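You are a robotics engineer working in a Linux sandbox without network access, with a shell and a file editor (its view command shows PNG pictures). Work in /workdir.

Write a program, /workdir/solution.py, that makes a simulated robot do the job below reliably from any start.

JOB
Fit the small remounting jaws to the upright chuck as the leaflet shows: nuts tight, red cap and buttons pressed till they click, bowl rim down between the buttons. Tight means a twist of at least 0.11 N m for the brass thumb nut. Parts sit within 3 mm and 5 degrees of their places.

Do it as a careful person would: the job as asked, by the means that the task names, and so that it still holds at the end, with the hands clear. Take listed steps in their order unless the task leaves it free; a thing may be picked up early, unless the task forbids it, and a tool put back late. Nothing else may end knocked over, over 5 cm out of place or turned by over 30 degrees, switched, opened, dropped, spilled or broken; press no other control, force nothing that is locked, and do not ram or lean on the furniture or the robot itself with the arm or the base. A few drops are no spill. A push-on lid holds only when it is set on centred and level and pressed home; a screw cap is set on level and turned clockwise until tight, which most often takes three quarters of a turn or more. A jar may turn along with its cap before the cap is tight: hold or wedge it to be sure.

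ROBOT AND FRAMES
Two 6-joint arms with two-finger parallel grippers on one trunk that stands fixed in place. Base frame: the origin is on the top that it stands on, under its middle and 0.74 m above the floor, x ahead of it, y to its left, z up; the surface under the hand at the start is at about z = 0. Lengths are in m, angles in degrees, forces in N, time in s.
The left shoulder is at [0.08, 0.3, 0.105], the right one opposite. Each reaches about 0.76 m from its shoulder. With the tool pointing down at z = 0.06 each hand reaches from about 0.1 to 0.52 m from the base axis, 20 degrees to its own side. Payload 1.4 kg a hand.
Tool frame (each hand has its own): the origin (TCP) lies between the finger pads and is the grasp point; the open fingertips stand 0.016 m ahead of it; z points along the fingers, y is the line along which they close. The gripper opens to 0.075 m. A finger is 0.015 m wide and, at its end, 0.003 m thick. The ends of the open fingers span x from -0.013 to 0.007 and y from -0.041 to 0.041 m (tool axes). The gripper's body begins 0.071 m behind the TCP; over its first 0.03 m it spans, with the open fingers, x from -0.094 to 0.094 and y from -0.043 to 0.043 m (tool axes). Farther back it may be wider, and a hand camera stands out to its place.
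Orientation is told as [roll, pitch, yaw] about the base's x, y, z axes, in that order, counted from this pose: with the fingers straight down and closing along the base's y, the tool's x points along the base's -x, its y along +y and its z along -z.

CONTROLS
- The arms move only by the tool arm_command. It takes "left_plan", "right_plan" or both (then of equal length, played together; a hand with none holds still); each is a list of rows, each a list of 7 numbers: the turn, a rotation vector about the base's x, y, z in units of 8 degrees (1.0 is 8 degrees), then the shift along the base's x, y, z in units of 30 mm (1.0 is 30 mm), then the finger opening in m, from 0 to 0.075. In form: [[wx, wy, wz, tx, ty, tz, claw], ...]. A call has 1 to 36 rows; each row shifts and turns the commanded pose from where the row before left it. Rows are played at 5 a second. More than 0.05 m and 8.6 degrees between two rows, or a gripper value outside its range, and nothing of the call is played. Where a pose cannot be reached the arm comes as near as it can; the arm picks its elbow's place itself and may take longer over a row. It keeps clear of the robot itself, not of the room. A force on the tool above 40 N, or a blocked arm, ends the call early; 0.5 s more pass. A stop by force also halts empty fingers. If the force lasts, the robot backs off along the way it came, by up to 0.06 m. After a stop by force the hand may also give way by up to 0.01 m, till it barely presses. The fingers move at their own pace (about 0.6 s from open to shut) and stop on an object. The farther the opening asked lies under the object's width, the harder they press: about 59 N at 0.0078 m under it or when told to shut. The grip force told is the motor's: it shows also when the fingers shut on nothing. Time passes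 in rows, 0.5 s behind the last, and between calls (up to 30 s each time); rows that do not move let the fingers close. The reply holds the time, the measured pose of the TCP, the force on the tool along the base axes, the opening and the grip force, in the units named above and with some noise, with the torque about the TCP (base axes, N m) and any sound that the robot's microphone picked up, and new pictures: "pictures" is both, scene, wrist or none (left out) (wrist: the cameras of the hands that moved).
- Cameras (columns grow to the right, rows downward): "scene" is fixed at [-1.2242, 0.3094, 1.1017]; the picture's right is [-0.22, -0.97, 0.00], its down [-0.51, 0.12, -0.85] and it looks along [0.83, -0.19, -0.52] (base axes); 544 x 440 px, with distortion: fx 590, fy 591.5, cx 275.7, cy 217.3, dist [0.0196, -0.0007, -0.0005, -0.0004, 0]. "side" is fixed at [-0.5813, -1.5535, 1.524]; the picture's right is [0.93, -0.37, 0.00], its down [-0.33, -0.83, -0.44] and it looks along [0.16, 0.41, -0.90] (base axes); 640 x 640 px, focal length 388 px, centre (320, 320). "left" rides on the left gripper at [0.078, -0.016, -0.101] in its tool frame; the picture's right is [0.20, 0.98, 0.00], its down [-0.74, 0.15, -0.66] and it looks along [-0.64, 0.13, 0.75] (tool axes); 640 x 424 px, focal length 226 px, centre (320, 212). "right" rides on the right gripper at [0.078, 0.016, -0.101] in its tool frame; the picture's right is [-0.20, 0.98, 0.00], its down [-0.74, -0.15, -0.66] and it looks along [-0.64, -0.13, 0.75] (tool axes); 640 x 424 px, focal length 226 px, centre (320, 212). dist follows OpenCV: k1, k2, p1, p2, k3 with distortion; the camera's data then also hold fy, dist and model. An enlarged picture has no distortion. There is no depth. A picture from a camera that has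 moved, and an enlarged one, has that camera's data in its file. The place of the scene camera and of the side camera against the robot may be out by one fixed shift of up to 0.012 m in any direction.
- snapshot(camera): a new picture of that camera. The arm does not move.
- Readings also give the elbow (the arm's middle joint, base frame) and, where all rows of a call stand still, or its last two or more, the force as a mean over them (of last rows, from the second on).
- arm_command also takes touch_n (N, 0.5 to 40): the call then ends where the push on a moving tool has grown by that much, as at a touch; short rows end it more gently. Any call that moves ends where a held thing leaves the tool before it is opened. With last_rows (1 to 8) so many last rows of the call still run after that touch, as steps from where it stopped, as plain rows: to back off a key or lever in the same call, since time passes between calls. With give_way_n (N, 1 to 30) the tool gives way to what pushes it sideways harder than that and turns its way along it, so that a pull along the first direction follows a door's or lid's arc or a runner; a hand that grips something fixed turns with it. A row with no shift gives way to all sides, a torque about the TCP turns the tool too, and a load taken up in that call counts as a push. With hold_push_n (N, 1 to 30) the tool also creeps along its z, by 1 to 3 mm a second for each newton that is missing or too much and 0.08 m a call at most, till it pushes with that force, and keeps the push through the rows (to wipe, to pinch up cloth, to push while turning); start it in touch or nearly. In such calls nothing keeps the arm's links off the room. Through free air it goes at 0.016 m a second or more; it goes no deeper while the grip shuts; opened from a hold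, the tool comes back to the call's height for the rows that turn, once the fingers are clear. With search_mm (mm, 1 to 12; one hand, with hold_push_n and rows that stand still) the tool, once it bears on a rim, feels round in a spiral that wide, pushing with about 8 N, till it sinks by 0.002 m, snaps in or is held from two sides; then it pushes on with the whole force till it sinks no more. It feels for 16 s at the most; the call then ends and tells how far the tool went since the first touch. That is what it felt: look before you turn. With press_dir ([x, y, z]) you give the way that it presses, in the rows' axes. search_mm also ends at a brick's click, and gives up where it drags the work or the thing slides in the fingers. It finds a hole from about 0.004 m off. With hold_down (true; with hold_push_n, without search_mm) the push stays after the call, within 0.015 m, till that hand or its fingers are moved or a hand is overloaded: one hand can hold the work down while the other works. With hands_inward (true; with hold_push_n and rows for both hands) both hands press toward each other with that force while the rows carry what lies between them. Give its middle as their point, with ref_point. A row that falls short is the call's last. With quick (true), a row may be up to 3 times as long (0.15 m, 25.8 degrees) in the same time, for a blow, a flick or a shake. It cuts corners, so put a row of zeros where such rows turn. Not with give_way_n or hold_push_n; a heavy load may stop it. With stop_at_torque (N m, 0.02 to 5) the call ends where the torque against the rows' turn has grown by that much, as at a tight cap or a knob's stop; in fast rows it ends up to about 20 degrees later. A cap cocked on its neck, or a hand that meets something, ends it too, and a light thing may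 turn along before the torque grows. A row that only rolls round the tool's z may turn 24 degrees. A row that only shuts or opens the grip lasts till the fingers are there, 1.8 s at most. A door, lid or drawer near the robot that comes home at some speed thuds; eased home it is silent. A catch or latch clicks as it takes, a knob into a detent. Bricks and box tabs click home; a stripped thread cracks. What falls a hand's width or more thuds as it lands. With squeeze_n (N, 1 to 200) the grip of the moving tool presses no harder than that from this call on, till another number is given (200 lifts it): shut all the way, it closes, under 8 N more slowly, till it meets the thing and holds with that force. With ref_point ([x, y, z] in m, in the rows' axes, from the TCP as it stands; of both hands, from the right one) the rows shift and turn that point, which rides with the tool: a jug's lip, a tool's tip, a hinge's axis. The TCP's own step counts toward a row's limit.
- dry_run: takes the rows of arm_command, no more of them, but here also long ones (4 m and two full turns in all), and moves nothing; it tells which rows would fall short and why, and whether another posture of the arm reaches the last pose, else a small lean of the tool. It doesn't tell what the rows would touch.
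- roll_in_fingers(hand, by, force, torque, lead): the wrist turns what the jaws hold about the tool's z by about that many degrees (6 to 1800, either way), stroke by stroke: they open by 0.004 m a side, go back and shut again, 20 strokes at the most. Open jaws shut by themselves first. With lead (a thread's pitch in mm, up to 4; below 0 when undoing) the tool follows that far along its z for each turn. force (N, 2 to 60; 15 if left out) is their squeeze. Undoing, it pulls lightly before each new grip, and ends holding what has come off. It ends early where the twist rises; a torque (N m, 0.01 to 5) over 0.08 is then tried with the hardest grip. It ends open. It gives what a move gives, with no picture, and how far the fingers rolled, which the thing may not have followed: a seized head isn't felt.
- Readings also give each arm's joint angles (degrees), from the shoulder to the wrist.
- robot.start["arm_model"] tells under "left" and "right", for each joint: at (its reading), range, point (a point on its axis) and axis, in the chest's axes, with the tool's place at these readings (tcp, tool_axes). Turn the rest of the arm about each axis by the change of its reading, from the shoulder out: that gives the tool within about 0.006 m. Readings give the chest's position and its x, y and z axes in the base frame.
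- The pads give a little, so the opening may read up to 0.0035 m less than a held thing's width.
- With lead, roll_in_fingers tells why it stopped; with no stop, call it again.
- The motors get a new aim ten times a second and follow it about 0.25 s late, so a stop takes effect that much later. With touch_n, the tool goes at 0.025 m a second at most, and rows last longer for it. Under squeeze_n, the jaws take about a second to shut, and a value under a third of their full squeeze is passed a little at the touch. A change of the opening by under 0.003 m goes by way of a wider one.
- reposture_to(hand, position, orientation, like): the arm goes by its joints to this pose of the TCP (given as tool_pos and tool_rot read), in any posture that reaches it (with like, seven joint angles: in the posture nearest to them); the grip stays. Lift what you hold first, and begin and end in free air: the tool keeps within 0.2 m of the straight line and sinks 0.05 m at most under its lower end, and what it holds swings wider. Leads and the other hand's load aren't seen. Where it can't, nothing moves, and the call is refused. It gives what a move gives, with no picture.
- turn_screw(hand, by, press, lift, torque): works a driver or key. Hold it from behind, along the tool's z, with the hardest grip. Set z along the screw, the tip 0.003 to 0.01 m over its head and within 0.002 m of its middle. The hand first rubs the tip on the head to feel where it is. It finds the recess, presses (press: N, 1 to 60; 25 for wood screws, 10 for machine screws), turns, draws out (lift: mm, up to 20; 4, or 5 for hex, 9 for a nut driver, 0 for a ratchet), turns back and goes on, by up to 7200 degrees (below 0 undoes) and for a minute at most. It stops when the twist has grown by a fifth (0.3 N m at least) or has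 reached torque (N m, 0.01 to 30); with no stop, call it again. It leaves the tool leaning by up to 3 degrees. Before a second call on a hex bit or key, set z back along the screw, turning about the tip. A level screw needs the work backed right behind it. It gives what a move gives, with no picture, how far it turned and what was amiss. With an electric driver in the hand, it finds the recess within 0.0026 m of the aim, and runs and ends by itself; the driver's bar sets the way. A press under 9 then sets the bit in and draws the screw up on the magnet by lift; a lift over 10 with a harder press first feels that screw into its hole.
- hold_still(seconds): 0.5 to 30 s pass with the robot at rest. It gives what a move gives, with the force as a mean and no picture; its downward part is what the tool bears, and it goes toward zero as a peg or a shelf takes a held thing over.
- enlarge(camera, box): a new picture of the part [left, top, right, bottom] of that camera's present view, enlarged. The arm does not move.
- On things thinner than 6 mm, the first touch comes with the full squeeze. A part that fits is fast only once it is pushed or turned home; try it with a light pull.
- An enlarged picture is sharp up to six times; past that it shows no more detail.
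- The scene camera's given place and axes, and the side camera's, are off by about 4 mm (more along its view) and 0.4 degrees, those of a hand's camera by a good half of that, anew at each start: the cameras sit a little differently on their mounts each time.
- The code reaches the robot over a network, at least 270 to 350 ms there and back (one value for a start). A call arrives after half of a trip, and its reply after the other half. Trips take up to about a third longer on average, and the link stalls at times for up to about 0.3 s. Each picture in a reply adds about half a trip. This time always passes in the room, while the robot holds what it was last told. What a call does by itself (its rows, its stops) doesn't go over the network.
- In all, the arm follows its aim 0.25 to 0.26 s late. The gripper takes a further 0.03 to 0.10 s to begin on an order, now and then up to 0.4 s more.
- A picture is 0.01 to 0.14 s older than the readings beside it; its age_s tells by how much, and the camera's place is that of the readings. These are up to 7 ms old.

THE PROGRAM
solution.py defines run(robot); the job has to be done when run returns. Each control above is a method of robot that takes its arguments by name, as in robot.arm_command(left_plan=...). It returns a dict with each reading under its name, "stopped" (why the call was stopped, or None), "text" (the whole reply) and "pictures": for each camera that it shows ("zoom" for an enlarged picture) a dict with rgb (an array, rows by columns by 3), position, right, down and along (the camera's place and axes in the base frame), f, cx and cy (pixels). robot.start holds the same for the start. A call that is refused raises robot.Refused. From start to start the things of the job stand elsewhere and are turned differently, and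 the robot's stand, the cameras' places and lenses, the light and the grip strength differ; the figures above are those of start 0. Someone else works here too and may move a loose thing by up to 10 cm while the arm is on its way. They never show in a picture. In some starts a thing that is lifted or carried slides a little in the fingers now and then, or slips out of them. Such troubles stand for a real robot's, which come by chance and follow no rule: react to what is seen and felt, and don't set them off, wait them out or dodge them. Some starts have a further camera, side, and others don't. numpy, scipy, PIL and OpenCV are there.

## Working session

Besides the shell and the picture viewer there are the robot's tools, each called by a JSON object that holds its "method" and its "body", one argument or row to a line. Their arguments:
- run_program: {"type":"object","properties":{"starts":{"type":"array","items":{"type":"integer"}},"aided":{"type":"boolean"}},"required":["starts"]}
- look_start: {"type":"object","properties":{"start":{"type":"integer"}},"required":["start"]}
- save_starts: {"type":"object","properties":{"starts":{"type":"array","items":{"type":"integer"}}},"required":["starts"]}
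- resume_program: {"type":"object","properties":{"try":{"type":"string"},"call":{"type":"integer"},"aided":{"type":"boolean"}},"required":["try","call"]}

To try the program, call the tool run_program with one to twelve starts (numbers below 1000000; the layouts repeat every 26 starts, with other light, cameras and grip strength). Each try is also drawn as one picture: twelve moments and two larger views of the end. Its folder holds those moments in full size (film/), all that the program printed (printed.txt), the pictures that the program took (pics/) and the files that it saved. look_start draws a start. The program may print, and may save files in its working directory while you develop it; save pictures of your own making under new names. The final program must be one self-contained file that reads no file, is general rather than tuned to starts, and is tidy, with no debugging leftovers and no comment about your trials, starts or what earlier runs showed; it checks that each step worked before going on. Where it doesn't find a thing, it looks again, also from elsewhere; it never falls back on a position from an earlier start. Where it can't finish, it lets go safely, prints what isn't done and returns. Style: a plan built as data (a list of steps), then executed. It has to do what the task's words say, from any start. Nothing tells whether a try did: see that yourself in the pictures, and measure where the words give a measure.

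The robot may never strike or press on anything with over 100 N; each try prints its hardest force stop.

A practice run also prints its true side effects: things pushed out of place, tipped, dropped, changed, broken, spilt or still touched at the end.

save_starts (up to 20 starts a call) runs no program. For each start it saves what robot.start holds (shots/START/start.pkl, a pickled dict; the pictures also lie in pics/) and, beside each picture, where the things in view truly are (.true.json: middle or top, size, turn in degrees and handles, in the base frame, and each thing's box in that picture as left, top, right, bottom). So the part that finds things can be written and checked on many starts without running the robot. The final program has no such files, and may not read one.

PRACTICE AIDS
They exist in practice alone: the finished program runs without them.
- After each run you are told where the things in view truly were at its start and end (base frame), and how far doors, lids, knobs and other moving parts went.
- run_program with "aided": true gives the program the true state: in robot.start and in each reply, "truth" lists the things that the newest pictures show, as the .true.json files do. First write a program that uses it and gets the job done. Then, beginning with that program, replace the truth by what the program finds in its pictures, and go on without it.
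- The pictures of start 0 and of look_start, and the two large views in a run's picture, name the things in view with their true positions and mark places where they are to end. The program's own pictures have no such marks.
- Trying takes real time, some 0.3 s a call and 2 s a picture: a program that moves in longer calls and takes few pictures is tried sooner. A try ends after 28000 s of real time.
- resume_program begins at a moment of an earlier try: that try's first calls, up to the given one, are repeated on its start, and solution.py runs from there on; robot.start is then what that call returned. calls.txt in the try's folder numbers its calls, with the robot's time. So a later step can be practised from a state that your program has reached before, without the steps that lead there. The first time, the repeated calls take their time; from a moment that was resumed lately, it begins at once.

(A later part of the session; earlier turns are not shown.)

```bash
cd /workdir && cat src/a_core.py src/b_shapes.py
```

```text
"""Fit the small remounting jaws to the upright chuck, as the leaflet shows.

Everything is found with the two wrist cameras: the known shapes of the parts are
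fitted to the edges in the pictures. The same fits tell where the hand truly is,
which the soft arms' own readings do not.
"""
import itertools
from collections import namedtuple

import cv2
import numpy as np
from scipy import ndimage
from scipy.linalg import block_diag
from scipy.optimize import linear_sum_assignment
from scipy.spatial import ConvexHull
from scipy.spatial.transform import Rotation

MM = 1e-3
DEG = np.pi / 180
HANDS = ("left", "right")


# ---------------------------------------------------------------- poses

def shift(x=0.0, y=0.0, z=0.0):
    T = np.eye(4)
    T[:3, 3] = x, y, z
    return T


def turn(axis, angle):
    c, s = np.cos(angle), np.sin(angle)
    j, k = (axis + 1) % 3, (axis + 2) % 3
    T = np.eye(4)
    T[j, j] = T[k, k] = c
    T[k, j], T[j, k] = s, -s
    return T


def level(x, y, z, yaw=0.0):
    return shift(x, y, z) @ turn(2, yaw)


def twist(v):
    """The pose made of a rotation vector v[:3] and a shift v[3:]."""
    T = shift(*v[3:])
    T[:3, :3] = cv2.Rodrigues(np.array(v[:3], float))[0]
    return T


def inv(T):
    U = np.eye(4)
    U[:3, :3] = T[:3, :3].T
    U[:3, 3] = -T[:3, :3].T @ T[:3, 3]
    return U


def carry(T, points):
    """The points as moved by one pose, or by each of many."""
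    points = np.asarray(points)
    return points @ np.swapaxes(T[..., :3, :3], -1, -2) + (T[..., None, :3, 3] if T.ndim > 2 else T[:3, 3])


def gap(A, B):
    """The turn and the shift, in base axes, that take pose A to pose B."""
    spin = Rotation.from_matrix(B[:3, :3] @ A[:3, :3].T).as_rotvec()
    return np.r_[spin, B[:3, 3] - A[:3, 3]]


def moved(T, v):
    """Pose T turned by v[:3] about its own origin and shifted by v[3:], in base axes."""
    U = T.copy()
    U[:3, :3] = twist(v)[:3, :3] @ T[:3, :3]
    U[:3, 3] += v[3:]
    return U


def raised(T, height):
    return shift(z=height) @ T


def heading(T):
    return np.arctan2(T[1, 0], T[0, 0])


def lean(T):
    return np.arccos(np.clip(T[2, 2], -1, 1))


def apart(a, b):
    return np.linalg.norm((a - b)[..., :2], axis=-1)


def sizes(turns, shifts):
    """Three turns in degrees and three shifts in mm as one vector."""
    return np.r_[np.ones(3) * turns * DEG, np.ones(3) * shifts * MM]


def lever(arm):
    """Maps a turn and a shift at one point to those at the point that lies this far from it."""
    M = np.eye(6)
    M[3:, :3] = np.cross(np.eye(3), arm).T
    return M


def unit(v):
    v = np.asarray(v, float)
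    return v / np.maximum(np.linalg.norm(v, axis=-1, keepdims=True), 1e-12)


norm = np.linalg.norm
DOWN = np.diag([-1.0, 1.0, -1.0, 1.0])


# ---------------------------------------------------------------- the arm's links

SHOULDER_OUT, UPPER_ARM, FOREARM, WRIST_DROP = 0.02, 0.264, (0.245, 0.06), 0.074
WRIST_TO_TOOL = shift(-0.044, 0, -0.1663) @ DOWN
JOINT_AXES = (2, 1, 1, 1, 0, 2)
LINKS = (np.eye(4), shift(SHOULDER_OUT), shift(z=UPPER_ARM), shift(FOREARM[0], 0, FOREARM[1]),
         shift(z=-WRIST_DROP), np.eye(4))
JOINT_LOW = np.array([-140, -80, -70, -170, -80, -114]) * DEG
JOINT_HIGH = np.array([140, 110, 78, -5, 80, 114]) * DEG


def joint_frames(foot, q):
    T, frames = shift(*foot), []
    for link, axis, angle in zip(LINKS, JOINT_AXES, q):
        T = T @ link @ turn(axis, angle)
        frames.append(T)
    return frames


def tool_pose(foot, q):
    return joint_frames(foot, q)[-1] @ WRIST_TO_TOOL


def jacobian(foot, q):
    """Turn and shift of the tool (base axes) for each joint's turn."""
    frames = joint_frames(foot, q)
    tcp = (frames[-1] @ WRIST_TO_TOOL)[:3, 3]
    axes = np.array([T[:3, axis] for T, axis in zip(frames, JOINT_AXES)])
    return np.c_[axes, np.cross(axes, tcp - np.array([T[:3, 3] for T in frames]))].T


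def joint_angles(foot, T):
    """The elbow-up joint angles for one tool pose or many. Too far a pose gives a straight elbow."""
    W = T @ inv(WRIST_TO_TOOL)
    x, y, z = np.moveaxis(W[..., :3, 3] - foot, -1, 0)
    swing = np.arctan2(y, x)
    c, s = np.cos(swing)[..., None], np.sin(swing)[..., None]
    ahead, aside = c * W[..., 0, :3] + s * W[..., 1, :3], c * W[..., 1, :3] - s * W[..., 0, :3]
    pitch = np.arctan2(ahead[..., 2], W[..., 2, 2])
    r = np.hypot(x, y) - SHOULDER_OUT + WRIST_DROP * np.sin(pitch)
    z = z + WRIST_DROP * np.cos(pitch)
    a, b = UPPER_ARM, np.hypot(*FOREARM)
    bend = np.arccos(np.clip((r * r + z * z - a * a - b * b) / (2 * a * b), -1, 1))
    shoulder = np.arctan2(r, z) - np.arctan2(b * np.sin(bend), a + b * np.cos(bend))
    elbow = bend - np.arctan2(*FOREARM)
    return np.stack([swing, shoulder, elbow, pitch - shoulder - elbow, -np.arcsin(np.clip(aside[..., 2], -1, 1)),
                     np.arctan2(aside[..., 0], aside[..., 1])], axis=-1)


def joint_room(q):
    """How far the joint that is nearest to its end still is from it."""
    return np.minimum(q - JOINT_LOW, JOINT_HIGH - q).min(-1)


def nominal_camera(hand):
    side = 1 if hand == "right" else -1
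    along = unit([-0.6433, -0.1327 * side, 0.754])
    right = np.array([-0.202 * side, 0.9794, 0])
    right = unit(right - along * (right @ along))
    T = shift(0.0786, 0.016 * side, -0.1)
    T[:3, :3] = np.c_[right, np.cross(along, right), along]
    return T


# ---------------------------------------------------------------- shapes

# How the colour changes across an edge, going toward its inner side.
ANY = np.zeros(3)
LIGHT = unit([1.0, 0.5, 0.0])
DARK = -LIGHT
WARM = unit([1.0, -1.0, 0.0])
YELLOW = unit([1.0, 1.0, -1.2])

Edges = namedtuple("Edges", "points tangents inward colours")


def join(edges):
    return Edges(*(np.vstack(part) for part in zip(*edges)))


def ring(radius, z, angles, centre=(0, 0)):
    return np.c_[centre[0] + radius * np.cos(angles), centre[1] + radius * np.sin(angles), z + 0 * angles]


def arc_edge(radius, z, colour, count, centre=(0, 0), middle=0.0, span=np.pi):
    angles = middle + span * ((np.arange(count) + 0.5) * 2 / count - 1)
    out = ring(1, 0, angles)
    return Edges(ring(radius, z, angles, centre), np.cross([0, 0, 1], out), -out, np.tile(colour, (count, 1)))


def line_edge(a, b, inward, colour, count):
    a, b = np.asarray(a, float), np.asarray(b, float)
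    points = a + (b - a) * ((np.arange(count) + 0.5) / count)[:, None]
    return Edges(points, *(np.tile(v, (count, 1)) for v in (unit(b - a), unit(inward), colour)))


def lathe(profile, centre=(0, 0), sides=48):
    """Points on a turned body with this profile of (radius, height) in mm."""
    angles = np.arange(sides) * 2 * np.pi / sides
    return np.vstack([ring(r * MM, z * MM, angles, centre) for r, z in profile])


def box(x, y, z):
    return np.array(list(itertools.product(x, y, z))) * MM


class Solid:
    """A convex piece. With a colour, its outline is used for fitting."""

    def __init__(self, points, colour=None, count=40, coarse=None):
        self.points, self.colour, self.count = points, colour, count
        self.centre = (points.min(0) + points.max(0)) / 2
        self.radius = norm(points - self.centre, axis=1).max()
        hull = ConvexHull(points if coarse is None else points[::coarse])
        self.planes = np.unique(hull.equations.round(6), axis=0)

    def outline(self, eye):
        """The edge that the piece shows against what lies behind it."""
        ahead = unit(self.centre - eye)
        across = unit(np.cross(ahead, np.eye(3)[np.argmin(abs(ahead))]))
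        rays = self.points - eye
        flat = rays @ np.c_[across, np.cross(ahead, across)] / (rays @ ahead)[:, None]
        order = cv2.convexHull(flat.astype(np.float32), returnPoints=False).ravel()
        order = np.r_[order, order[0]]
        run = np.r_[0, np.cumsum(norm(np.diff(flat[order], axis=0), axis=1))]
        at = (np.arange(self.count) + 0.5) * run[-1] / self.count
        i = np.searchsorted(run, at) - 1
        a, b = self.points[order[i]], self.points[order[i + 1]]
        points = a + (b - a) * ((at - run[i]) / (run[i + 1] - run[i]))[:, None]
        return Edges(points, unit(b - a), unit(self.centre - points), np.tile(self.colour, (self.count, 1)))

    def hides(self, eye, points, margin):
        """Which points lie behind the piece, grown by the margin."""
        rays = points - eye
        length = norm(rays, axis=1)
        miss = norm(np.cross(rays, self.centre - eye), axis=1) / length
        near = np.flatnonzero(miss < self.radius + abs(margin))
        hidden = np.zeros(len(points), bool)
        if len(near):
            outside = self.planes[:, :3] @ eye + self.planes[:, 3] - margin
            slope = rays[near] @ self.planes[:, :3].T
            cut = -outside / np.where(abs(slope) < 1e-12, 1e-12, slope)
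            enter = np.where(slope < 0, cut, 0).max(1)
            leave = np.where(slope >= 0, cut, 1).min(1)
            hidden[near] = (enter < leave) & ((1 - enter) * length[near] > 3 * max(margin, 0))
        return hidden


class Shape:
    """Solids, further edges on them (marks), and a tint: the logs of R/G, B/G and G, less the table's."""

    def __init__(self, name, solids, marks=(), tint=(0, 0, 0)):
        self.name, self.solids, self.tint = name, solids, np.array(tint)
        self.marks = [join(marks)] if marks else []
        self.points = np.vstack([s.points for s in solids])
        self.middle = (self.points.min(0) + self.points.max(0)) / 2

    def edges(self, eye):
        edges = join(self.marks + [s.outline(eye) for s in self.solids if s.colour is not None])
        shown = ~self.hides(eye, edges.points, -0.4 * MM)
        return Edges(*(a[shown] for a in edges))

    def hides(self, eye, points, margin):
        return np.any([s.hides(eye, points, margin) for s in self.solids], axis=0)


class Thing:
    def __init__(self, shape, pose):
        self.shape, self.pose = shape, pose

    def within(self, frame):
        return Thing(self.shape, frame @ self.pose)

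    @property
    def centre(self):
        return carry(self.pose, self.shape.middle)

    def edges(self, eye):
        e, R = self.shape.edges(carry(inv(self.pose), eye)), self.pose[:3, :3]
        return Edges(carry(self.pose, e.points), e.tangents @ R.T, e.inward @ R.T, e.colours)

    def hides(self, eye, points, margin):
        back = inv(self.pose)
        return self.shape.hides(carry(back, eye), carry(back, points), margin)

    def pieces(self):
        return [carry(self.pose, s.points) for s in self.shape.solids]


# A part's origin is on its axis, in the face that it sits on. A quarter's is on the
# chuck's axis, with x along its middle line. The chuck's is in the top of its jaws.
CHUCK_TOP, BORE_DEPTH, STUD_HEIGHT = 72.5 * MM, 8 * MM, 17 * MM
STUD_RADIUS, PIN_RADIUS, PIN_ANGLE = 46 * MM, 43.5 * MM, 27 * DEG
INNER, OUTER, PLY = 34 * MM, 92 * MM, 12 * MM
BUTTON_RADIUS, BUTTON_ANGLE = 80 * MM, 22.5 * DEG
BOARD_TOP = 18 * MM
BLACK_TINT = (0.21, 0.19, -0.85)


def polar(radius, angle):
    return radius * np.cos(angle), radius * np.sin(angle)


def wedge(radii, heights, middle, span):
    return np.vstack([ring(r, z, middle + np.linspace(-span, span, 4)) for r in radii for z in heights])


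def quarter_shape():
    holes = [(polar(STUD_RADIUS, 0), 3.2 * MM)]
    for side in (1, -1):
        holes.append((polar(PIN_RADIUS, side * PIN_ANGLE), 2.67 * MM))
        holes += [(polar(r * MM, side * BUTTON_ANGLE), 2.88 * MM) for r in (56, 68, 80)]
    marks = [arc_edge(r, PLY, DARK, 10, centre) for centre, r in holes]
    marks += [arc_edge(OUTER, PLY, LIGHT, 40, span=43 * DEG), arc_edge(INNER, PLY, DARK, 16, span=41 * DEG)]
    for side in (1, -1):
        along, inward = unit([1, side, 0]), unit([1, -side, 0])
        start = inward * 0.64 * MM + [0, 0, PLY]
        marks.append(line_edge(start + along * 36 * MM, start + along * 90 * MM, inward, LIGHT, 18))
    solids = [Solid(wedge((INNER, OUTER), (0, PLY), a * DEG, 15 * DEG)) for a in (-29.5, 0, 29.5)]
    return Shape("quarter", solids, marks, (0.31, -0.02, 0.4))


def chuck_shape():
    marks = [arc_edge(11.05 * MM, -BORE_DEPTH, ANY, 24)]
    solids = [Solid(lathe([(52, -64), (52, -9)], sides=16))]
    for angle in np.arange(4) * 90 * DEG:
        marks += [arc_edge(52.5 * MM, 0, ANY, 22, middle=angle, span=42 * DEG),
                  arc_edge(18 * MM, 0, ANY, 8, middle=angle, span=36 * DEG)]
        along, across = ring(1, 0, np.array([45, 135]) * DEG + angle)
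        for side in (1, -1):
            start = across * side * 1.5 * MM
            marks.append(line_edge(start + along * 21 * MM, start + along * 50 * MM, across, ANY, 7))
            solids += [Solid(wedge((19 * MM, 52 * MM), (-BORE_DEPTH, 0), angle + side * 22 * DEG, 22 * DEG)),
                       Solid(lathe([(2.5, 0), (2.5, 7), (1.5, 8)], polar(PIN_RADIUS, angle + side * PIN_ANGLE), 8))]
        solids.append(Solid(lathe([(3, 2), (3, 16.4), (2.5, 17)], polar(STUD_RADIUS, angle), 16), LIGHT, 14))
    return Shape("chuck", solids, marks, BLACK_TINT)


def button_shape():
    head = [(9, 0), (9, 13.5), (8.67, 14.75), (7.75, 15.67), (6.5, 16)]
    return Shape("button", [Solid(lathe(head), DARK, 44, 4), Solid(lathe([(2.8, -10), (2.8, 0)], sides=16))],
                 tint=BLACK_TINT)


def nut_shape():
    return Shape("nut", [Solid(lathe([(10.8, 5), (10.8, 13), (10.3, 14)]), YELLOW, 44, 4),
                         Solid(lathe([(6, 0), (6, 5)], sides=16))],
                 [arc_edge(3.3 * MM, 14 * MM, DARK, 20), arc_edge(10.3 * MM, 14 * MM, LIGHT, 30)], (0.47, -0.84, 0.15))


def cap_shape():
    return Shape("cap", [Solid(lathe([(14.9, 0), (14.9, 2.6)]), WARM, 48, 4),
                         Solid(lathe([(7, 3), (6.6, 16), (5.6, 17)]), ANY, 30, 4),
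                         Solid(lathe([(10.5, -8), (10.5, 0)], sides=16))], tint=(1.3, 0.05, -0.7))


def bowl_shape():
    profile = [(70, 0), (70, 12), (69.1, 20), (66, 30), (59.7, 38), (52, 45), (43.4, 50), (32, 54)]
    return Shape("bowl", [Solid(lathe(profile), WARM, 110, 4), Solid(lathe([(22, 54), (22, 63)], sides=16))],
                 [arc_edge(22.1 * MM, 63 * MM, ANY, 50)], (0.52, -0.37, 0.08))


QUARTER, CHUCK, BUTTON = quarter_shape(), chuck_shape(), button_shape()
NUT, CAP, BOWL = nut_shape(), cap_shape(), bowl_shape()
BOARD = Shape("board", [Solid(box((-105, 105), (-63, 63), (0, BOARD_TOP / MM)), WARM, 150)], tint=(0.48, -0.22, -0.1))
CHUCK_BASE = Shape("base", [Solid(lathe([(82, 0), (82, 10)], sides=16))])

# One finger's corners in mm, in tool axes, with y counted from its pad.
FINGER = np.array([[8.08, -0.75, 13.26], [-6.45, -0.13, 15.23], [-39.03, 1.36, -22.45],
                   [6.31, 3.69, 11.55], [6.26, 7.53, -10.46], [7.03, 17.98, -37.45]])
FINGER_TIP = [[7.5, -0.5, 14], [-7.2, -0.5, 15.4], [6, 3.6, 14], [-7.2, 3, 15.4]]
FINGER_WAIST = [[7, 0, -10], [-29, 0, -10], [6, 7.5, -10], [-29, 5, -10]]
FINGER_ROOT = [[7, 1, -62], [-74, 1, -62], [7, 28, -62], [-74, 28, -62]]


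def finger_shape(side):
    mirror = np.array([1, side, 1]) * MM
    corners = FINGER * mirror
    spans = ((0, 1, [0, 0, -1], 5), (1, 2, [1, 0, 0], 16), (3, 4, [0, -side, 0], 12), (4, 5, [0, -side, 0], 12))
    marks = [line_edge(0.85 * corners[a] + 0.15 * corners[b], 0.15 * corners[a] + 0.85 * corners[b], inward, DARK, n)
             for a, b, inward, n in spans]
    end = corners[0] + [0, side * 1.6 * MM, 0]
    marks.append(line_edge(end - [0, 0.4 * MM, 0], end + [0, 0.4 * MM, 0], [0, 0, -1], DARK, 3))
    solids = [Solid(np.array(part) * mirror) for part in (FINGER_TIP + FINGER_WAIST, FINGER_WAIST + FINGER_ROOT)]
    return Shape("finger", solids, marks)


FINGERS = {side: finger_shape(side) for side in (1, -1)}
PALM = Shape("palm", [Solid(box((-94, 7), (-48, 48), (-130, -60)))])


def gripper(opening):
    return [Thing(FINGERS[side], shift(y=side * opening / 2)) for side in (1, -1)] + [Thing(PALM, np.eye(4))]


def hand_points(opening):
    """Points all over the fingers, the palm, the camera and the wrist, with some room round them."""
    finger = np.vstack([np.linspace(FINGER_TIP, FINGER_WAIST, 4).reshape(-1, 3),
                        np.linspace(FINGER_WAIST, FINGER_ROOT, 5).reshape(-1, 3)])
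    finger = np.vstack([finger, (finger[::2] + finger[1::2]) / 2]) * MM + [0, opening / 2, 0]
    across = np.linspace(-42, 42, 7)
    return np.vstack([finger, finger * [1, -1, 1], box(np.linspace(-102, 18, 7), (-54, 0, 54), [-60]),
                      box([101], across, [-81]), box([117], across, [-102]),
                      box((-100, 12), (-50, 50), (-130, -240))])
```

```bash
cd /workdir && cat src/c_vision.py src/d_hand.py
```

```text
# ---------------------------------------------------------------- fitting shapes to pictures

class Picture:
    def __init__(self, data):
        self.rgb = cv2.GaussianBlur(np.asarray(data["rgb"], np.float32), (0, 0), 0.6)
        self.f = data["f"]
        self.centre = np.array([data["cx"], data["cy"]]) - 0.5
        self.size = np.array(self.rgb.shape[1::-1])

    def project(self, camera, points):
        local = (points - camera[:3, 3]) @ camera[:3, :3]
        return self.centre + self.f * local[..., :2] / np.maximum(local[..., 2:], 1e-3)

    def inside(self, pixels, border=2):
        return np.all((pixels > border) & (pixels < self.size - 1 - border), axis=-1)

    def sample(self, pixels, image=None):
        pixels = np.clip(pixels, -1e4, 1e4).astype(np.float32)
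        return cv2.remap(self.rgb if image is None else image, pixels[..., 0], pixels[..., 1],
                         cv2.INTER_LINEAR, borderMode=cv2.BORDER_REPLICATE)

    def tints(self):
        red, green, blue = np.moveaxis(np.log(self.rgb + 4), -1, 0)
        return np.dstack([red - green, blue - green, green])

    def cover(self, camera, things):
        """The pixels in which these things show."""
        mask = np.zeros(self.rgb.shape[:2], np.uint8)
        for points in (piece for thing in things for piece in thing.pieces()):
            if ((points - camera[:3, 3]) @ camera[:3, 2]).min() > 0.01:
                cv2.fillConvexPoly(mask, cv2.convexHull(self.project(camera, points).astype(np.int32)), 1)
        return cv2.dilate(mask, np.ones((7, 7), np.uint8)) > 0

    def normals(self, camera, edges):
        """Where the edge points show, and the direction across each toward its inner side."""
        pixels = self.project(camera, edges.points)
        along = unit(self.project(camera, edges.points + 1e-4 * edges.tangents) - pixels)
        across = along[:, ::-1] * [1, -1]
        inner = self.project(camera, edges.points + 1e-4 * edges.inward) - pixels
        return pixels, across * np.where((inner * across).sum(1) < 0, -1, 1)[:, None]

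    def find_edges(self, pixels, across, colours, reach):
        """For each point: how far across it the best edge lies, and that edge's contrast."""
        step = 0.5 if reach < 8 else 1.0
        offsets = np.arange(-np.ceil(reach / step) - 3, np.ceil(reach / step) + 4) * step
        line = pixels[:, None] + across[:, None] * offsets[:, None]
        aside = (across[:, ::-1] * [1, -1])[:, None]
        values = sum(self.sample(line + k * aside) for k in (-1, 0, 1)) / 3
        slope = ndimage.gaussian_filter1d(values, 0.7 / step, axis=1, order=1, mode="nearest") / step
        strength = contrast(slope, colours[:, None])
        peak = (strength[:, 1:-1] >= strength[:, :-2]) & (strength[:, 1:-1] > strength[:, 2:])
        nearness = np.exp(-0.7 * (offsets[1:-1] / reach) ** 2) * (abs(offsets[1:-1]) <= reach)
        merit = np.sqrt(np.maximum(strength[:, 1:-1], 0)) * peak * nearness
        rows, best = np.arange(len(pixels)), merit.argmax(1) + 1
        before, top, after = (strength[rows, best + k] for k in (-1, 0, 1))
        fine = np.clip(0.5 * (before - after) / np.minimum(before - 2 * top + after, -1e-6), -1, 1)
        return offsets[best] + step * fine, top * (merit.max(1) > 0)


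def contrast(slope, colours):
    signed = (slope * colours).sum(-1)
    return np.where(np.any(colours != 0, axis=-1), signed, norm(slope, axis=-1) * 0.7)


def visible_edges(camera, things, others, margin=1.0 * MM):
    """The things' edges that nothing hides, and the index of the thing that each belongs to."""
    eye, parts, owners = camera[:3, 3], [], []
    for index, thing in enumerate(things):
        edges = thing.edges(eye)
        parts.append(edges)
        owners.append(np.full(len(edges.points), index))
    edges, owners = join(parts), np.concatenate(owners)
    shown = (edges.points - eye) @ camera[:3, 2] > 0.02
    for index, thing in enumerate(things):
        if len(things) > 1:
            shown &= ~(thing.hides(eye, edges.points, 0.3 * MM) & (owners != index))
    for other in others:
        shown &= ~other.hides(eye, edges.points, margin)
    return Edges(*(a[shown] for a in edges)), owners[shown]


Fit = namedtuple("Fit", "change quality count spread shares")
NO_FIT = Fit(np.zeros(6), 0.0, 0, np.eye(6), np.zeros(0))
FAINT = 1.6
FINE_REACHES = (3.5, 2.5, 1.5, 0.8, 0.6)


def fit(pictures, camera, things, others, pivot, doubt, reaches, start=None):
    """The rigid change that brings the things onto the edges in the pictures.

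    doubt is the covariance of the change: turns about and shifts along the
    pivot's axes. reaches says how far the edges are sought in each round, in mm.
    """
    x = np.zeros(6) if start is None else np.array(start, float)
    prior = np.linalg.inv(doubt)

    def seen_from():
        return pivot @ inv(twist(x)) @ inv(pivot) @ camera

    for reach in reaches:
        view = seen_from()
        back = view @ inv(camera)
        hiding = [other.within(back) for other in others]
        edges, owners = visible_edges(view, things, hiding, max(1.0, reach / 2) * MM)
        rounds, free = [], np.ones(len(owners), bool)
        for picture in sorted(pictures, key=lambda p: -p.f):
            pixels, across = picture.normals(view, edges)
            scale = picture.f / np.maximum((edges.points - view[:3, 3]) @ view[:3, 2], 0.02)
            use = free & picture.inside(pixels, 4)
            if use.sum() < 3:
                continue
            free &= ~use
            span = max(1.5, reach * MM * np.median(scale[use]))
            offset, strength = picture.find_edges(pixels[use], across[use], edges.colours[use], span)
            noise = np.hypot(0.25, max(0.1, reach / 6) * MM * scale[use])
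            rounds.append((picture, carry(inv(pivot), edges.points[use]), pixels[use] + across[use] * offset[:, None],
                           across[use], np.clip(strength / FAINT - 1, 0, 3) / 3, noise, owners[use]))
        if not rounds:
            return NO_FIT
        for _ in range(5):
            information, pull, good = prior.copy(), -prior @ x, []
            for picture, points, found, across, trust, noise, _ in rounds:
                to_camera = inv(camera) @ pivot
                turned = points @ twist(x)[:3, :3].T
                local = carry(to_camera, turned + x[3:])
                error = ((picture.centre + picture.f * local[:, :2] / local[:, 2:] - found) * across).sum(1)
                push = np.c_[across, -(across * local[:, :2]).sum(1) / local[:, 2]] * picture.f / local[:, 2:]
                push = push @ to_camera[:3, :3]
                rows = np.c_[np.cross(turned, push), push]
                weight = trust / (1 + (error / noise / 1.5) ** 2) ** 2 / noise ** 2 / 4
                information += (rows * weight[:, None]).T @ rows
                pull -= rows.T @ (weight * error)
                good.append((abs(error) < 2 * noise) & (trust > 0))
            x += np.linalg.solve(information, pull)
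    good, owners = np.concatenate(good), np.concatenate([r[-1] for r in rounds])
    shares = np.bincount(owners, good, len(things)) / np.maximum(np.bincount(owners, None, len(things)), 8)
    return Fit(x, good.mean(), int(good.sum()), np.linalg.inv(information), shares)


def scan(picture, camera, things, others, pivot, extent, step, yaws=(0.0,)):
    """The shift in the pivot's plane and the turn about its z at which the things' edges match best."""
    distance = max(norm(pivot[:3, 3] - camera[:3, 3]), 0.05)
    blurred = cv2.GaussianBlur(picture.rgb, (0, 0), max(0.5, 0.4 * step * picture.f / distance))
    slopes = [cv2.Sobel(blurred, cv2.CV_32F, 1 - k, k) / 8 for k in (0, 1)]
    ticks = np.arange(-np.ceil(extent / step), np.ceil(extent / step) + 1) * step
    grid = np.array([(x, y, 0) for x in ticks for y in ticks if np.hypot(x, y) <= extent + step])
    best = (-1.0, np.zeros(6))
    for yaw in yaws:
        change = pivot @ turn(2, yaw) @ inv(pivot)
        edges, _ = visible_edges(camera, [thing.within(change) for thing in things], others)
        if len(edges.points) < 8:
            continue
        edges = Edges(*(a[::len(a) // 250 + 1] for a in edges))
        _, across = picture.normals(camera, edges)
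        pixels = picture.project(camera, edges.points + (grid @ pivot[:3, :3].T)[:, None])
        slope = sum(picture.sample(pixels, slopes[k]) * across[:, k, None] for k in (0, 1))
        strength = np.clip(contrast(slope, edges.colours), 0, None)
        inside = picture.inside(pixels)
        score = (inside * strength / (strength + 4)).sum(1) / np.maximum(inside.sum(1), 0.6 * inside.sum(1).max() + 1)
        i = score.argmax()
        if score[i] > best[0]:
            best = (score[i], np.r_[0, 0, yaw, grid[i]])
    return best[1]




# ---------------------------------------------------------------- finding things by their colour

class Grid:
    """A value for each cell of a level area."""

    def __init__(self, cell, low=(-0.2, -0.9), high=(0.9, 0.9)):
        self.cell, self.low = cell, np.array(low)
        self.values = np.zeros(np.ceil((np.array(high) - low) / cell).astype(int) + 1, np.float32)

    def index(self, points):
        return np.round((points[..., :2] - self.low) / self.cell).astype(np.int32)

    def at(self, points):
        i = np.clip(self.index(points), 0, np.array(self.values.shape) - 1)
        return self.values[i[..., 0], i[..., 1]]

    def points(self):
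        return np.dstack([np.moveaxis(np.indices(self.values.shape), 0, -1) * self.cell + self.low, 0 * self.values])

    def pile(self, things):
        """Sets each cell to the height of the things above it."""
        layers = []
        for points in (piece for thing in things for piece in thing.pieces()):
            heights = np.linspace(points[:, 2].min(), points[:, 2].max(), 5)
            layers += [(top, points[points[:, 2] >= bottom]) for bottom, top in zip(heights, heights[1:])]
        for top, points in sorted(layers, key=lambda layer: layer[0]):
            cv2.fillConvexPoly(self.values, cv2.convexHull(self.index(points)[:, ::-1].copy()), max(float(top), 0.0))
        return self


def table_tint(picture):
    """The tint of the green table top."""
    tints = picture.tints().reshape(-1, 3)[::5]
    green = tints[(tints[:, 0] < -0.12) & (tints[:, 1] < -0.08) & (tints[:, 2] > 3.6)]
    if len(green) < 1500:
        return None
    return np.median(green[norm((green - np.median(green, axis=0))[:, :2], axis=1) < 0.08], axis=0)


def likeness(tints, tint):
    """How much each pixel looks like this tint, from 0 to 1."""
    spread = np.array([0.08 + 0.16 * abs(tint[0]), 0.1 + 0.2 * abs(tint[1]), 0.3 + 0.3 * abs(tint[2])])
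    return (1 / (1 + (((tints - tint) / spread) ** 2).sum(-1) ** 2 / 9)).astype(np.float32)


def stencil(thing, count=48):
    """Points on top of the thing, and points just beside it, low and high."""
    size = np.ptp(carry(thing.pose, thing.shape.points), axis=0)[:2].max()
    grid = Grid(size / 40, (-0.8 * size,) * 2, (0.8 * size,) * 2).pile([thing])
    filled, points = grid.values > 0, grid.points()
    away = ndimage.distance_transform_edt(~filled)
    inside = (points + grid.values[..., None] * [0, 0, 1])[ndimage.binary_erosion(filled, iterations=2)]
    beside = points[(away > 1.5) & (away < 3)]
    inside, beside = (p[np.argsort(np.arctan2(p[:, 1], p[:, 0]))][np.linspace(0, len(p) - 1, count).astype(int)]
                      for p in (inside, beside))
    return np.array([inside, beside, beside + [0, 0, np.median(inside[:, 2])]])


def blots(picture, camera, alike, blind, thing, places, yaws):
    """The places and turns at which the thing would explain the pixels of its colour, the best first."""
    points = stencil(thing)
    tops = places + [0, 0, np.median(points[0, :, 2])]
    pixels = picture.project(camera, tops)
    seen = picture.inside(pixels) & ((tops - camera[:3, 3]) @ camera[:3, 2] > 0.03)
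    places, pixels = places[seen], pixels[seen].astype(int)
    places = places[cv2.blur(alike * ~blind, (11, 11))[pixels[:, 1], pixels[:, 0]] > 0.2][:30000]
    if not len(places):
        return
    image, scores = np.dstack([alike, ~blind]).astype(np.float32), []
    for yaw in yaws:
        pixels = picture.project(camera, places[:, None] + carry(turn(2, yaw), points.reshape(-1, 3)))
        values = picture.sample(pixels, image)
        known = (picture.inside(pixels) * values[..., 1]).reshape(len(places), 3, -1)
        like = values[..., 0].reshape(known.shape) * known + 0.3 * (1 - known)
        scores.append(like[:, 0].mean(1) - like[:, 1:].min(1).mean(1))
    scores = np.array(scores)
    while scores.max() > 0.25:
        i, j = np.unravel_index(scores.argmax(), scores.shape)
        yield level(*places[j], yaws[i])
        same = np.ix_(np.cos(yaws - yaws[i]) > 0.5, apart(places, places[j]) < 0.45 * np.ptp(points[0, :, 1]))
        scores[same] = 0
# ---------------------------------------------------------------- the hands

class Trouble(Exception):
    """Something did not work out."""


ROW_SHIFT, ROW_TURN, MOST_ROWS, WIDE_OPEN = 40 * MM, 8.2 * DEG, 36, 75 * MM
JOINT_LAG = np.array([0.25, 0.6, 0.5, 0.55, 0.45, 0.4]) * DEG
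JOINT_PLAY = np.array([0.35, 0.02, 0.02, 0.2, 0.17, 0.15]) * DEG
JOINT_STIFFNESS = np.array([80, 80, 80, 10, 10, 10])
ROCKING = np.outer([1.2, -1.05, 0.9, -0.8, 0.7, -0.6, 0.5, -0.4, 0.3, -0.2, 0.0], [0.5, 1, -1, 1, 0.9, 0.8]) * DEG

# An arm errs by its joints' zeros, their sag, its foot's place and its tool's place,
# and by some more that holds only near one posture.
PASSING_ERROR = np.r_[JOINT_PLAY / 2, sizes(0.3, 1.0)]
ARM_ERROR = np.r_[np.full(6, 1.8 * DEG), np.full(3, 0.5 * DEG), sizes(0.5, 4), sizes(0.3, 1.2), PASSING_ERROR]


class Errors:
    """A Kalman filter for how far each tool lies from its reading and each thing from its known place."""

    def __init__(self):
        self.owners, self.state, self.spread = [], np.zeros(0), np.zeros((0, 0))

    def add(self, owner, doubt):
        self.owners += [owner] * len(doubt)
        self.state = np.r_[self.state, 0 * doubt]
        self.spread = block_diag(self.spread, np.diag(doubt ** 2))

    def entries(self, owner):
        return np.flatnonzero([o is owner for o in self.owners])

    def remove(self, owner):
        kept = np.flatnonzero([o is not owner for o in self.owners])
        self.owners = [self.owners[i] for i in kept]
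        self.state, self.spread = self.state[kept], self.spread[np.ix_(kept, kept)]

    def loosen(self, entries, doubt):
        self.spread[entries, entries] += doubt ** 2

    def fade(self, entries, keep, doubt):
        self.state[entries] *= keep
        self.spread[entries] *= keep[:, None]
        self.spread[:, entries] *= keep
        self.loosen(entries, np.sqrt(1 - keep ** 2) * doubt)

    def learn(self, effect, prior, found):
        gain = self.spread @ effect.T @ np.linalg.inv(prior)
        self.state += gain @ found.change
        self.spread += gain @ (found.spread - prior) @ gain.T
        self.spread = (self.spread + self.spread.T) / 2


class Hand:
    """One arm. Poses are true poses, unless they are called read or aim."""

    def __init__(self, robot, name, errors):
        self.robot, self.name, self.errors = robot, name, errors
        errors.add(self, ARM_ERROR)
        self.entries = errors.entries(self)
        points = np.array(robot.start["arm_model"][name]["point"])
        self.foot = np.r_[points[0, :2], points[1, 2]] + robot.start["chest position"]
        self.mount = nominal_camera(name)
        self.claw, self.green = WIDE_OPEN, None
        self.held, self.held_first = None, None
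        self.q = np.zeros(6)
        self.take_in(robot.start)
        self.aim = self.read
        self.lead = np.array([-JOINT_LAG, JOINT_LAG])

    def take_in(self, reply):
        self.read = shift(*reply[self.name + "_tool_pos"])
        self.read[:3, :3] = Rotation.from_euler("xyz", reply[self.name + "_tool_rot"], degrees=True).as_matrix()
        self.read = self.read @ DOWN
        self.opening = reply[self.name + "_opening"]
        before, self.q = self.q, joint_angles(self.foot, self.read)
        turns = abs(self.q - before)
        keep = np.exp(-np.r_[turns / JOINT_PLAY / 2 + 0.1, np.full(6, norm(turns) / (60 * DEG))])
        self.errors.fade(self.entries[-len(keep):], keep, PASSING_ERROR)
        self.pictures = [Picture(p) for camera, p in reply.get("pictures", {}).items() if camera == self.name]
        return reply

    def effect(self, T):
        """How each of the arm's errors turns and shifts the tool at this pose."""
        J = jacobian(self.foot, joint_angles(self.foot, T))
        sag = J[:, 1:4] * (-J[5, 1:4] / 0.3 - [1, 0.9, 0])
        return np.c_[J, sag, lever(T[:3, 3] - self.foot), np.kron(np.eye(2), T[:3, :3]), J, np.eye(6)]

    @property
    def tool(self):
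        return moved(self.read, self.effect(self.read) @ self.errors.state[self.entries])

    @property
    def camera(self):
        return self.tool @ self.mount

    def reading_at(self, pose):
        T = pose
        for _ in range(4):
            T = moved(pose, -self.effect(T) @ self.errors.state[self.entries])
        return T

    def angles_at(self, pose):
        return joint_angles(self.foot, self.reading_at(pose))

    def rough_angles(self, poses):
        """As angles_at, for many poses at once, from the main errors alone."""
        state = self.errors.state[self.entries]
        return joint_angles(self.foot + state[12:15], poses @ inv(twist(state[15:21]))) - state[:6]

    def body(self):
        """The gripper and what it holds."""
        tool = self.tool
        return [thing.within(tool) for thing in gripper(self.opening) + [self.held] * bool(self.held)]

    def play(self, aims, pictures="none", **options):
        """Sends the tool through these aims, or as near to them as its joints allow."""
        rows = []
        for q in np.clip(joint_angles(self.foot, np.array(aims)), JOINT_LOW, JOINT_HIGH):
            for aim in self.line(self.aim, tool_pose(self.foot, q), ROW_SHIFT + MM, ROW_TURN + 0.2 * DEG):
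                step, self.aim = gap(self.aim, aim), aim
                rows.append([float(v) for v in np.r_[step[:3] / (8 * DEG), step[3:] / (30 * MM), self.claw]])
        while rows:
            rows, plan = rows[MOST_ROWS:], {self.name + "_plan": rows[:MOST_ROWS]}
            reply = self.take_in(self.robot.arm_command(**plan, pictures="none" if rows else pictures, **options))
            if reply["stopped"] or "out of reach" in reply["text"]:
                self.aim = self.read
                raise Trouble(f"the {self.name} hand stopped: {reply['stopped'] or 'out of reach'}")
        return reply

    @staticmethod
    def line(start, end, step=ROW_SHIFT, angle=ROW_TURN):
        change = gap(start, end)
        count = int(max(1, np.ceil(norm(change[3:]) / step), np.ceil(norm(change[:3]) / angle)))
        return [moved(start, change * (i + 1) / count) for i in range(count)]

    def swing(self, start, end):
        """Aims from one pose to another along which all joints turn evenly."""
        a, b = (joint_angles(self.foot, T) for T in (start, end))
        for count in itertools.count(1):
            aims = [start] + [tool_pose(self.foot, a + (b - a) * i / count) for i in range(1, count)] + [end]
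            steps = np.array([gap(A, B) for A, B in zip(aims, aims[1:])])
            if norm(steps[:, :3], axis=1).max() < ROW_TURN and norm(steps[:, 3:], axis=1).max() < ROW_SHIFT:
                return aims[1:]
            if count > 100:
                raise Trouble(f"the {self.name} hand can't reach that far")

    def settle(self, aims, **options):
        """Ends these aims by rocking every joint less and less, which frees it from its friction."""
        q = joint_angles(self.foot, aims[-1])
        self.play(aims + [tool_pose(self.foot, q + turns) for turns in ROCKING], **options)
        self.lead = q - self.q + [-JOINT_LAG, JOINT_LAG]

    def drive(self, path, **options):
        """Turns the joints through these angles, leading each by as much as it is known to trail."""
        way = np.sign(path[-1] - self.q) * (abs(path[-1] - self.q) > 0.03 * DEG)
        lead = self.lead.mean(0) + way * (self.lead[1] - self.lead[0]) / 2
        aims = [tool_pose(self.foot, q + lead) for q in path]
        self.play(aims + aims[-1:], **options)
        return way

    def steer(self, path, **options):
        """As drive, through free air: how far each joint then trails is kept for the next move."""
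        way = self.drive(path, **options)
        for j in np.flatnonzero(way):
            self.lead[int(way[j] > 0), j] += 0.7 * np.clip(path[-1][j] - self.q[j], -0.4 * DEG, 0.4 * DEG)

    def straight(self, pose, step=12 * MM):
        return [joint_angles(self.foot, T) for T in self.line(self.read, self.reading_at(pose), step)]

    def press(self, q, force, **options):
        """Aims beyond these angles by as much as it takes to push straight down with this force."""
        q = q + self.lead.mean(0) - jacobian(self.foot, q)[5] * force / JOINT_STIFFNESS
        aims = self.line(self.aim, tool_pose(self.foot, q), 10 * MM)
        return self.play(aims + aims[-1:] * 2, **options)

    def relax(self, **options):
        """Stops pushing."""
        self.play(self.line(self.aim, tool_pose(self.foot, self.q + self.lead.mean(0)), 15 * MM), **options)

    def grip(self, claw, **options):
        self.claw = claw
        return self.play([self.aim] * 3, **options)

    def see(self, points=None):
        """Makes sure of a picture, and adds an enlarged one of these points."""
        if not self.pictures:
            self.pictures = [Picture(self.robot.snapshot(camera=self.name)["pictures"][self.name])]
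        if points is not None:
            picture = self.pictures[0]
            pixels = np.clip(picture.project(self.camera, points), 0, picture.size)
            low, high = pixels.min(0), pixels.max(0)
            half = picture.size * np.clip(((high - low + 24) / picture.size).max(), 1 / 5, 0.6) / 2
            middle = np.clip((low + high) / 2, half, picture.size - half)
            frame = [int(v) for v in np.r_[middle - half, middle + half]]
            self.pictures.append(Picture(self.robot.enlarge(camera=self.name, box=frame)["pictures"]["zoom"]))

    def set_camera(self):
        """Finds where the camera sits on the gripper from how the fingers show."""
        self.see(carry(self.tool, box((-40, 10), (-50, 50), (-30, 15))))
        found = fit(self.pictures, self.mount, gripper(self.claw)[:2], [], shift(*self.mount[:3, 3]),
                    np.diag(sizes(0.05, 2.5) ** 2), (7, 5, 4, 2.5, 1.5, 0.8, 0.6))
        if found.quality > 0.5:
            self.mount = moved(self.mount, -found.change)
        return found.quality > 0.5

    def check_hold(self):
        """Finds how the held part sits in the fingers: as it was taken, or else as it has slid since."""
        if self.opening < HANDLING[self.held.shape].width - 5 * MM:
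            return False
        self.see()
        part, fingers = Thing(self.held.shape, self.held_first), gripper(self.opening)
        pivot, firm = shift(z=8 * MM) @ turn(0, 90 * DEG), sizes([0.3, 0.3, 1.5], [0.7, 0.7, 0.5])
        found = fit(self.pictures, self.mount, [part], fingers, pivot, np.diag(firm ** 2), FINE_REACHES)
        slid = found.quality < 0.6 or norm(found.change / firm) > 3
        if slid:
            start = scan(self.pictures[-1], self.mount, [part], fingers, pivot, 6 * MM, 1.5 * MM,
                         np.arange(-20, 21, 4) * DEG)
            second = fit(self.pictures, self.mount, [part], fingers, pivot,
                         np.diag(sizes([1, 1, 10], [4, 4, 0.7]) ** 2), FINE_REACHES, start)
            slid = second.quality > found.quality + 0.03
            found = second if slid else found
        if found.quality > 0.4:
            self.held.pose = pivot @ twist(found.change) @ inv(pivot) @ part.pose
            self.held_first = self.held.pose if slid else self.held_first
        return True
```

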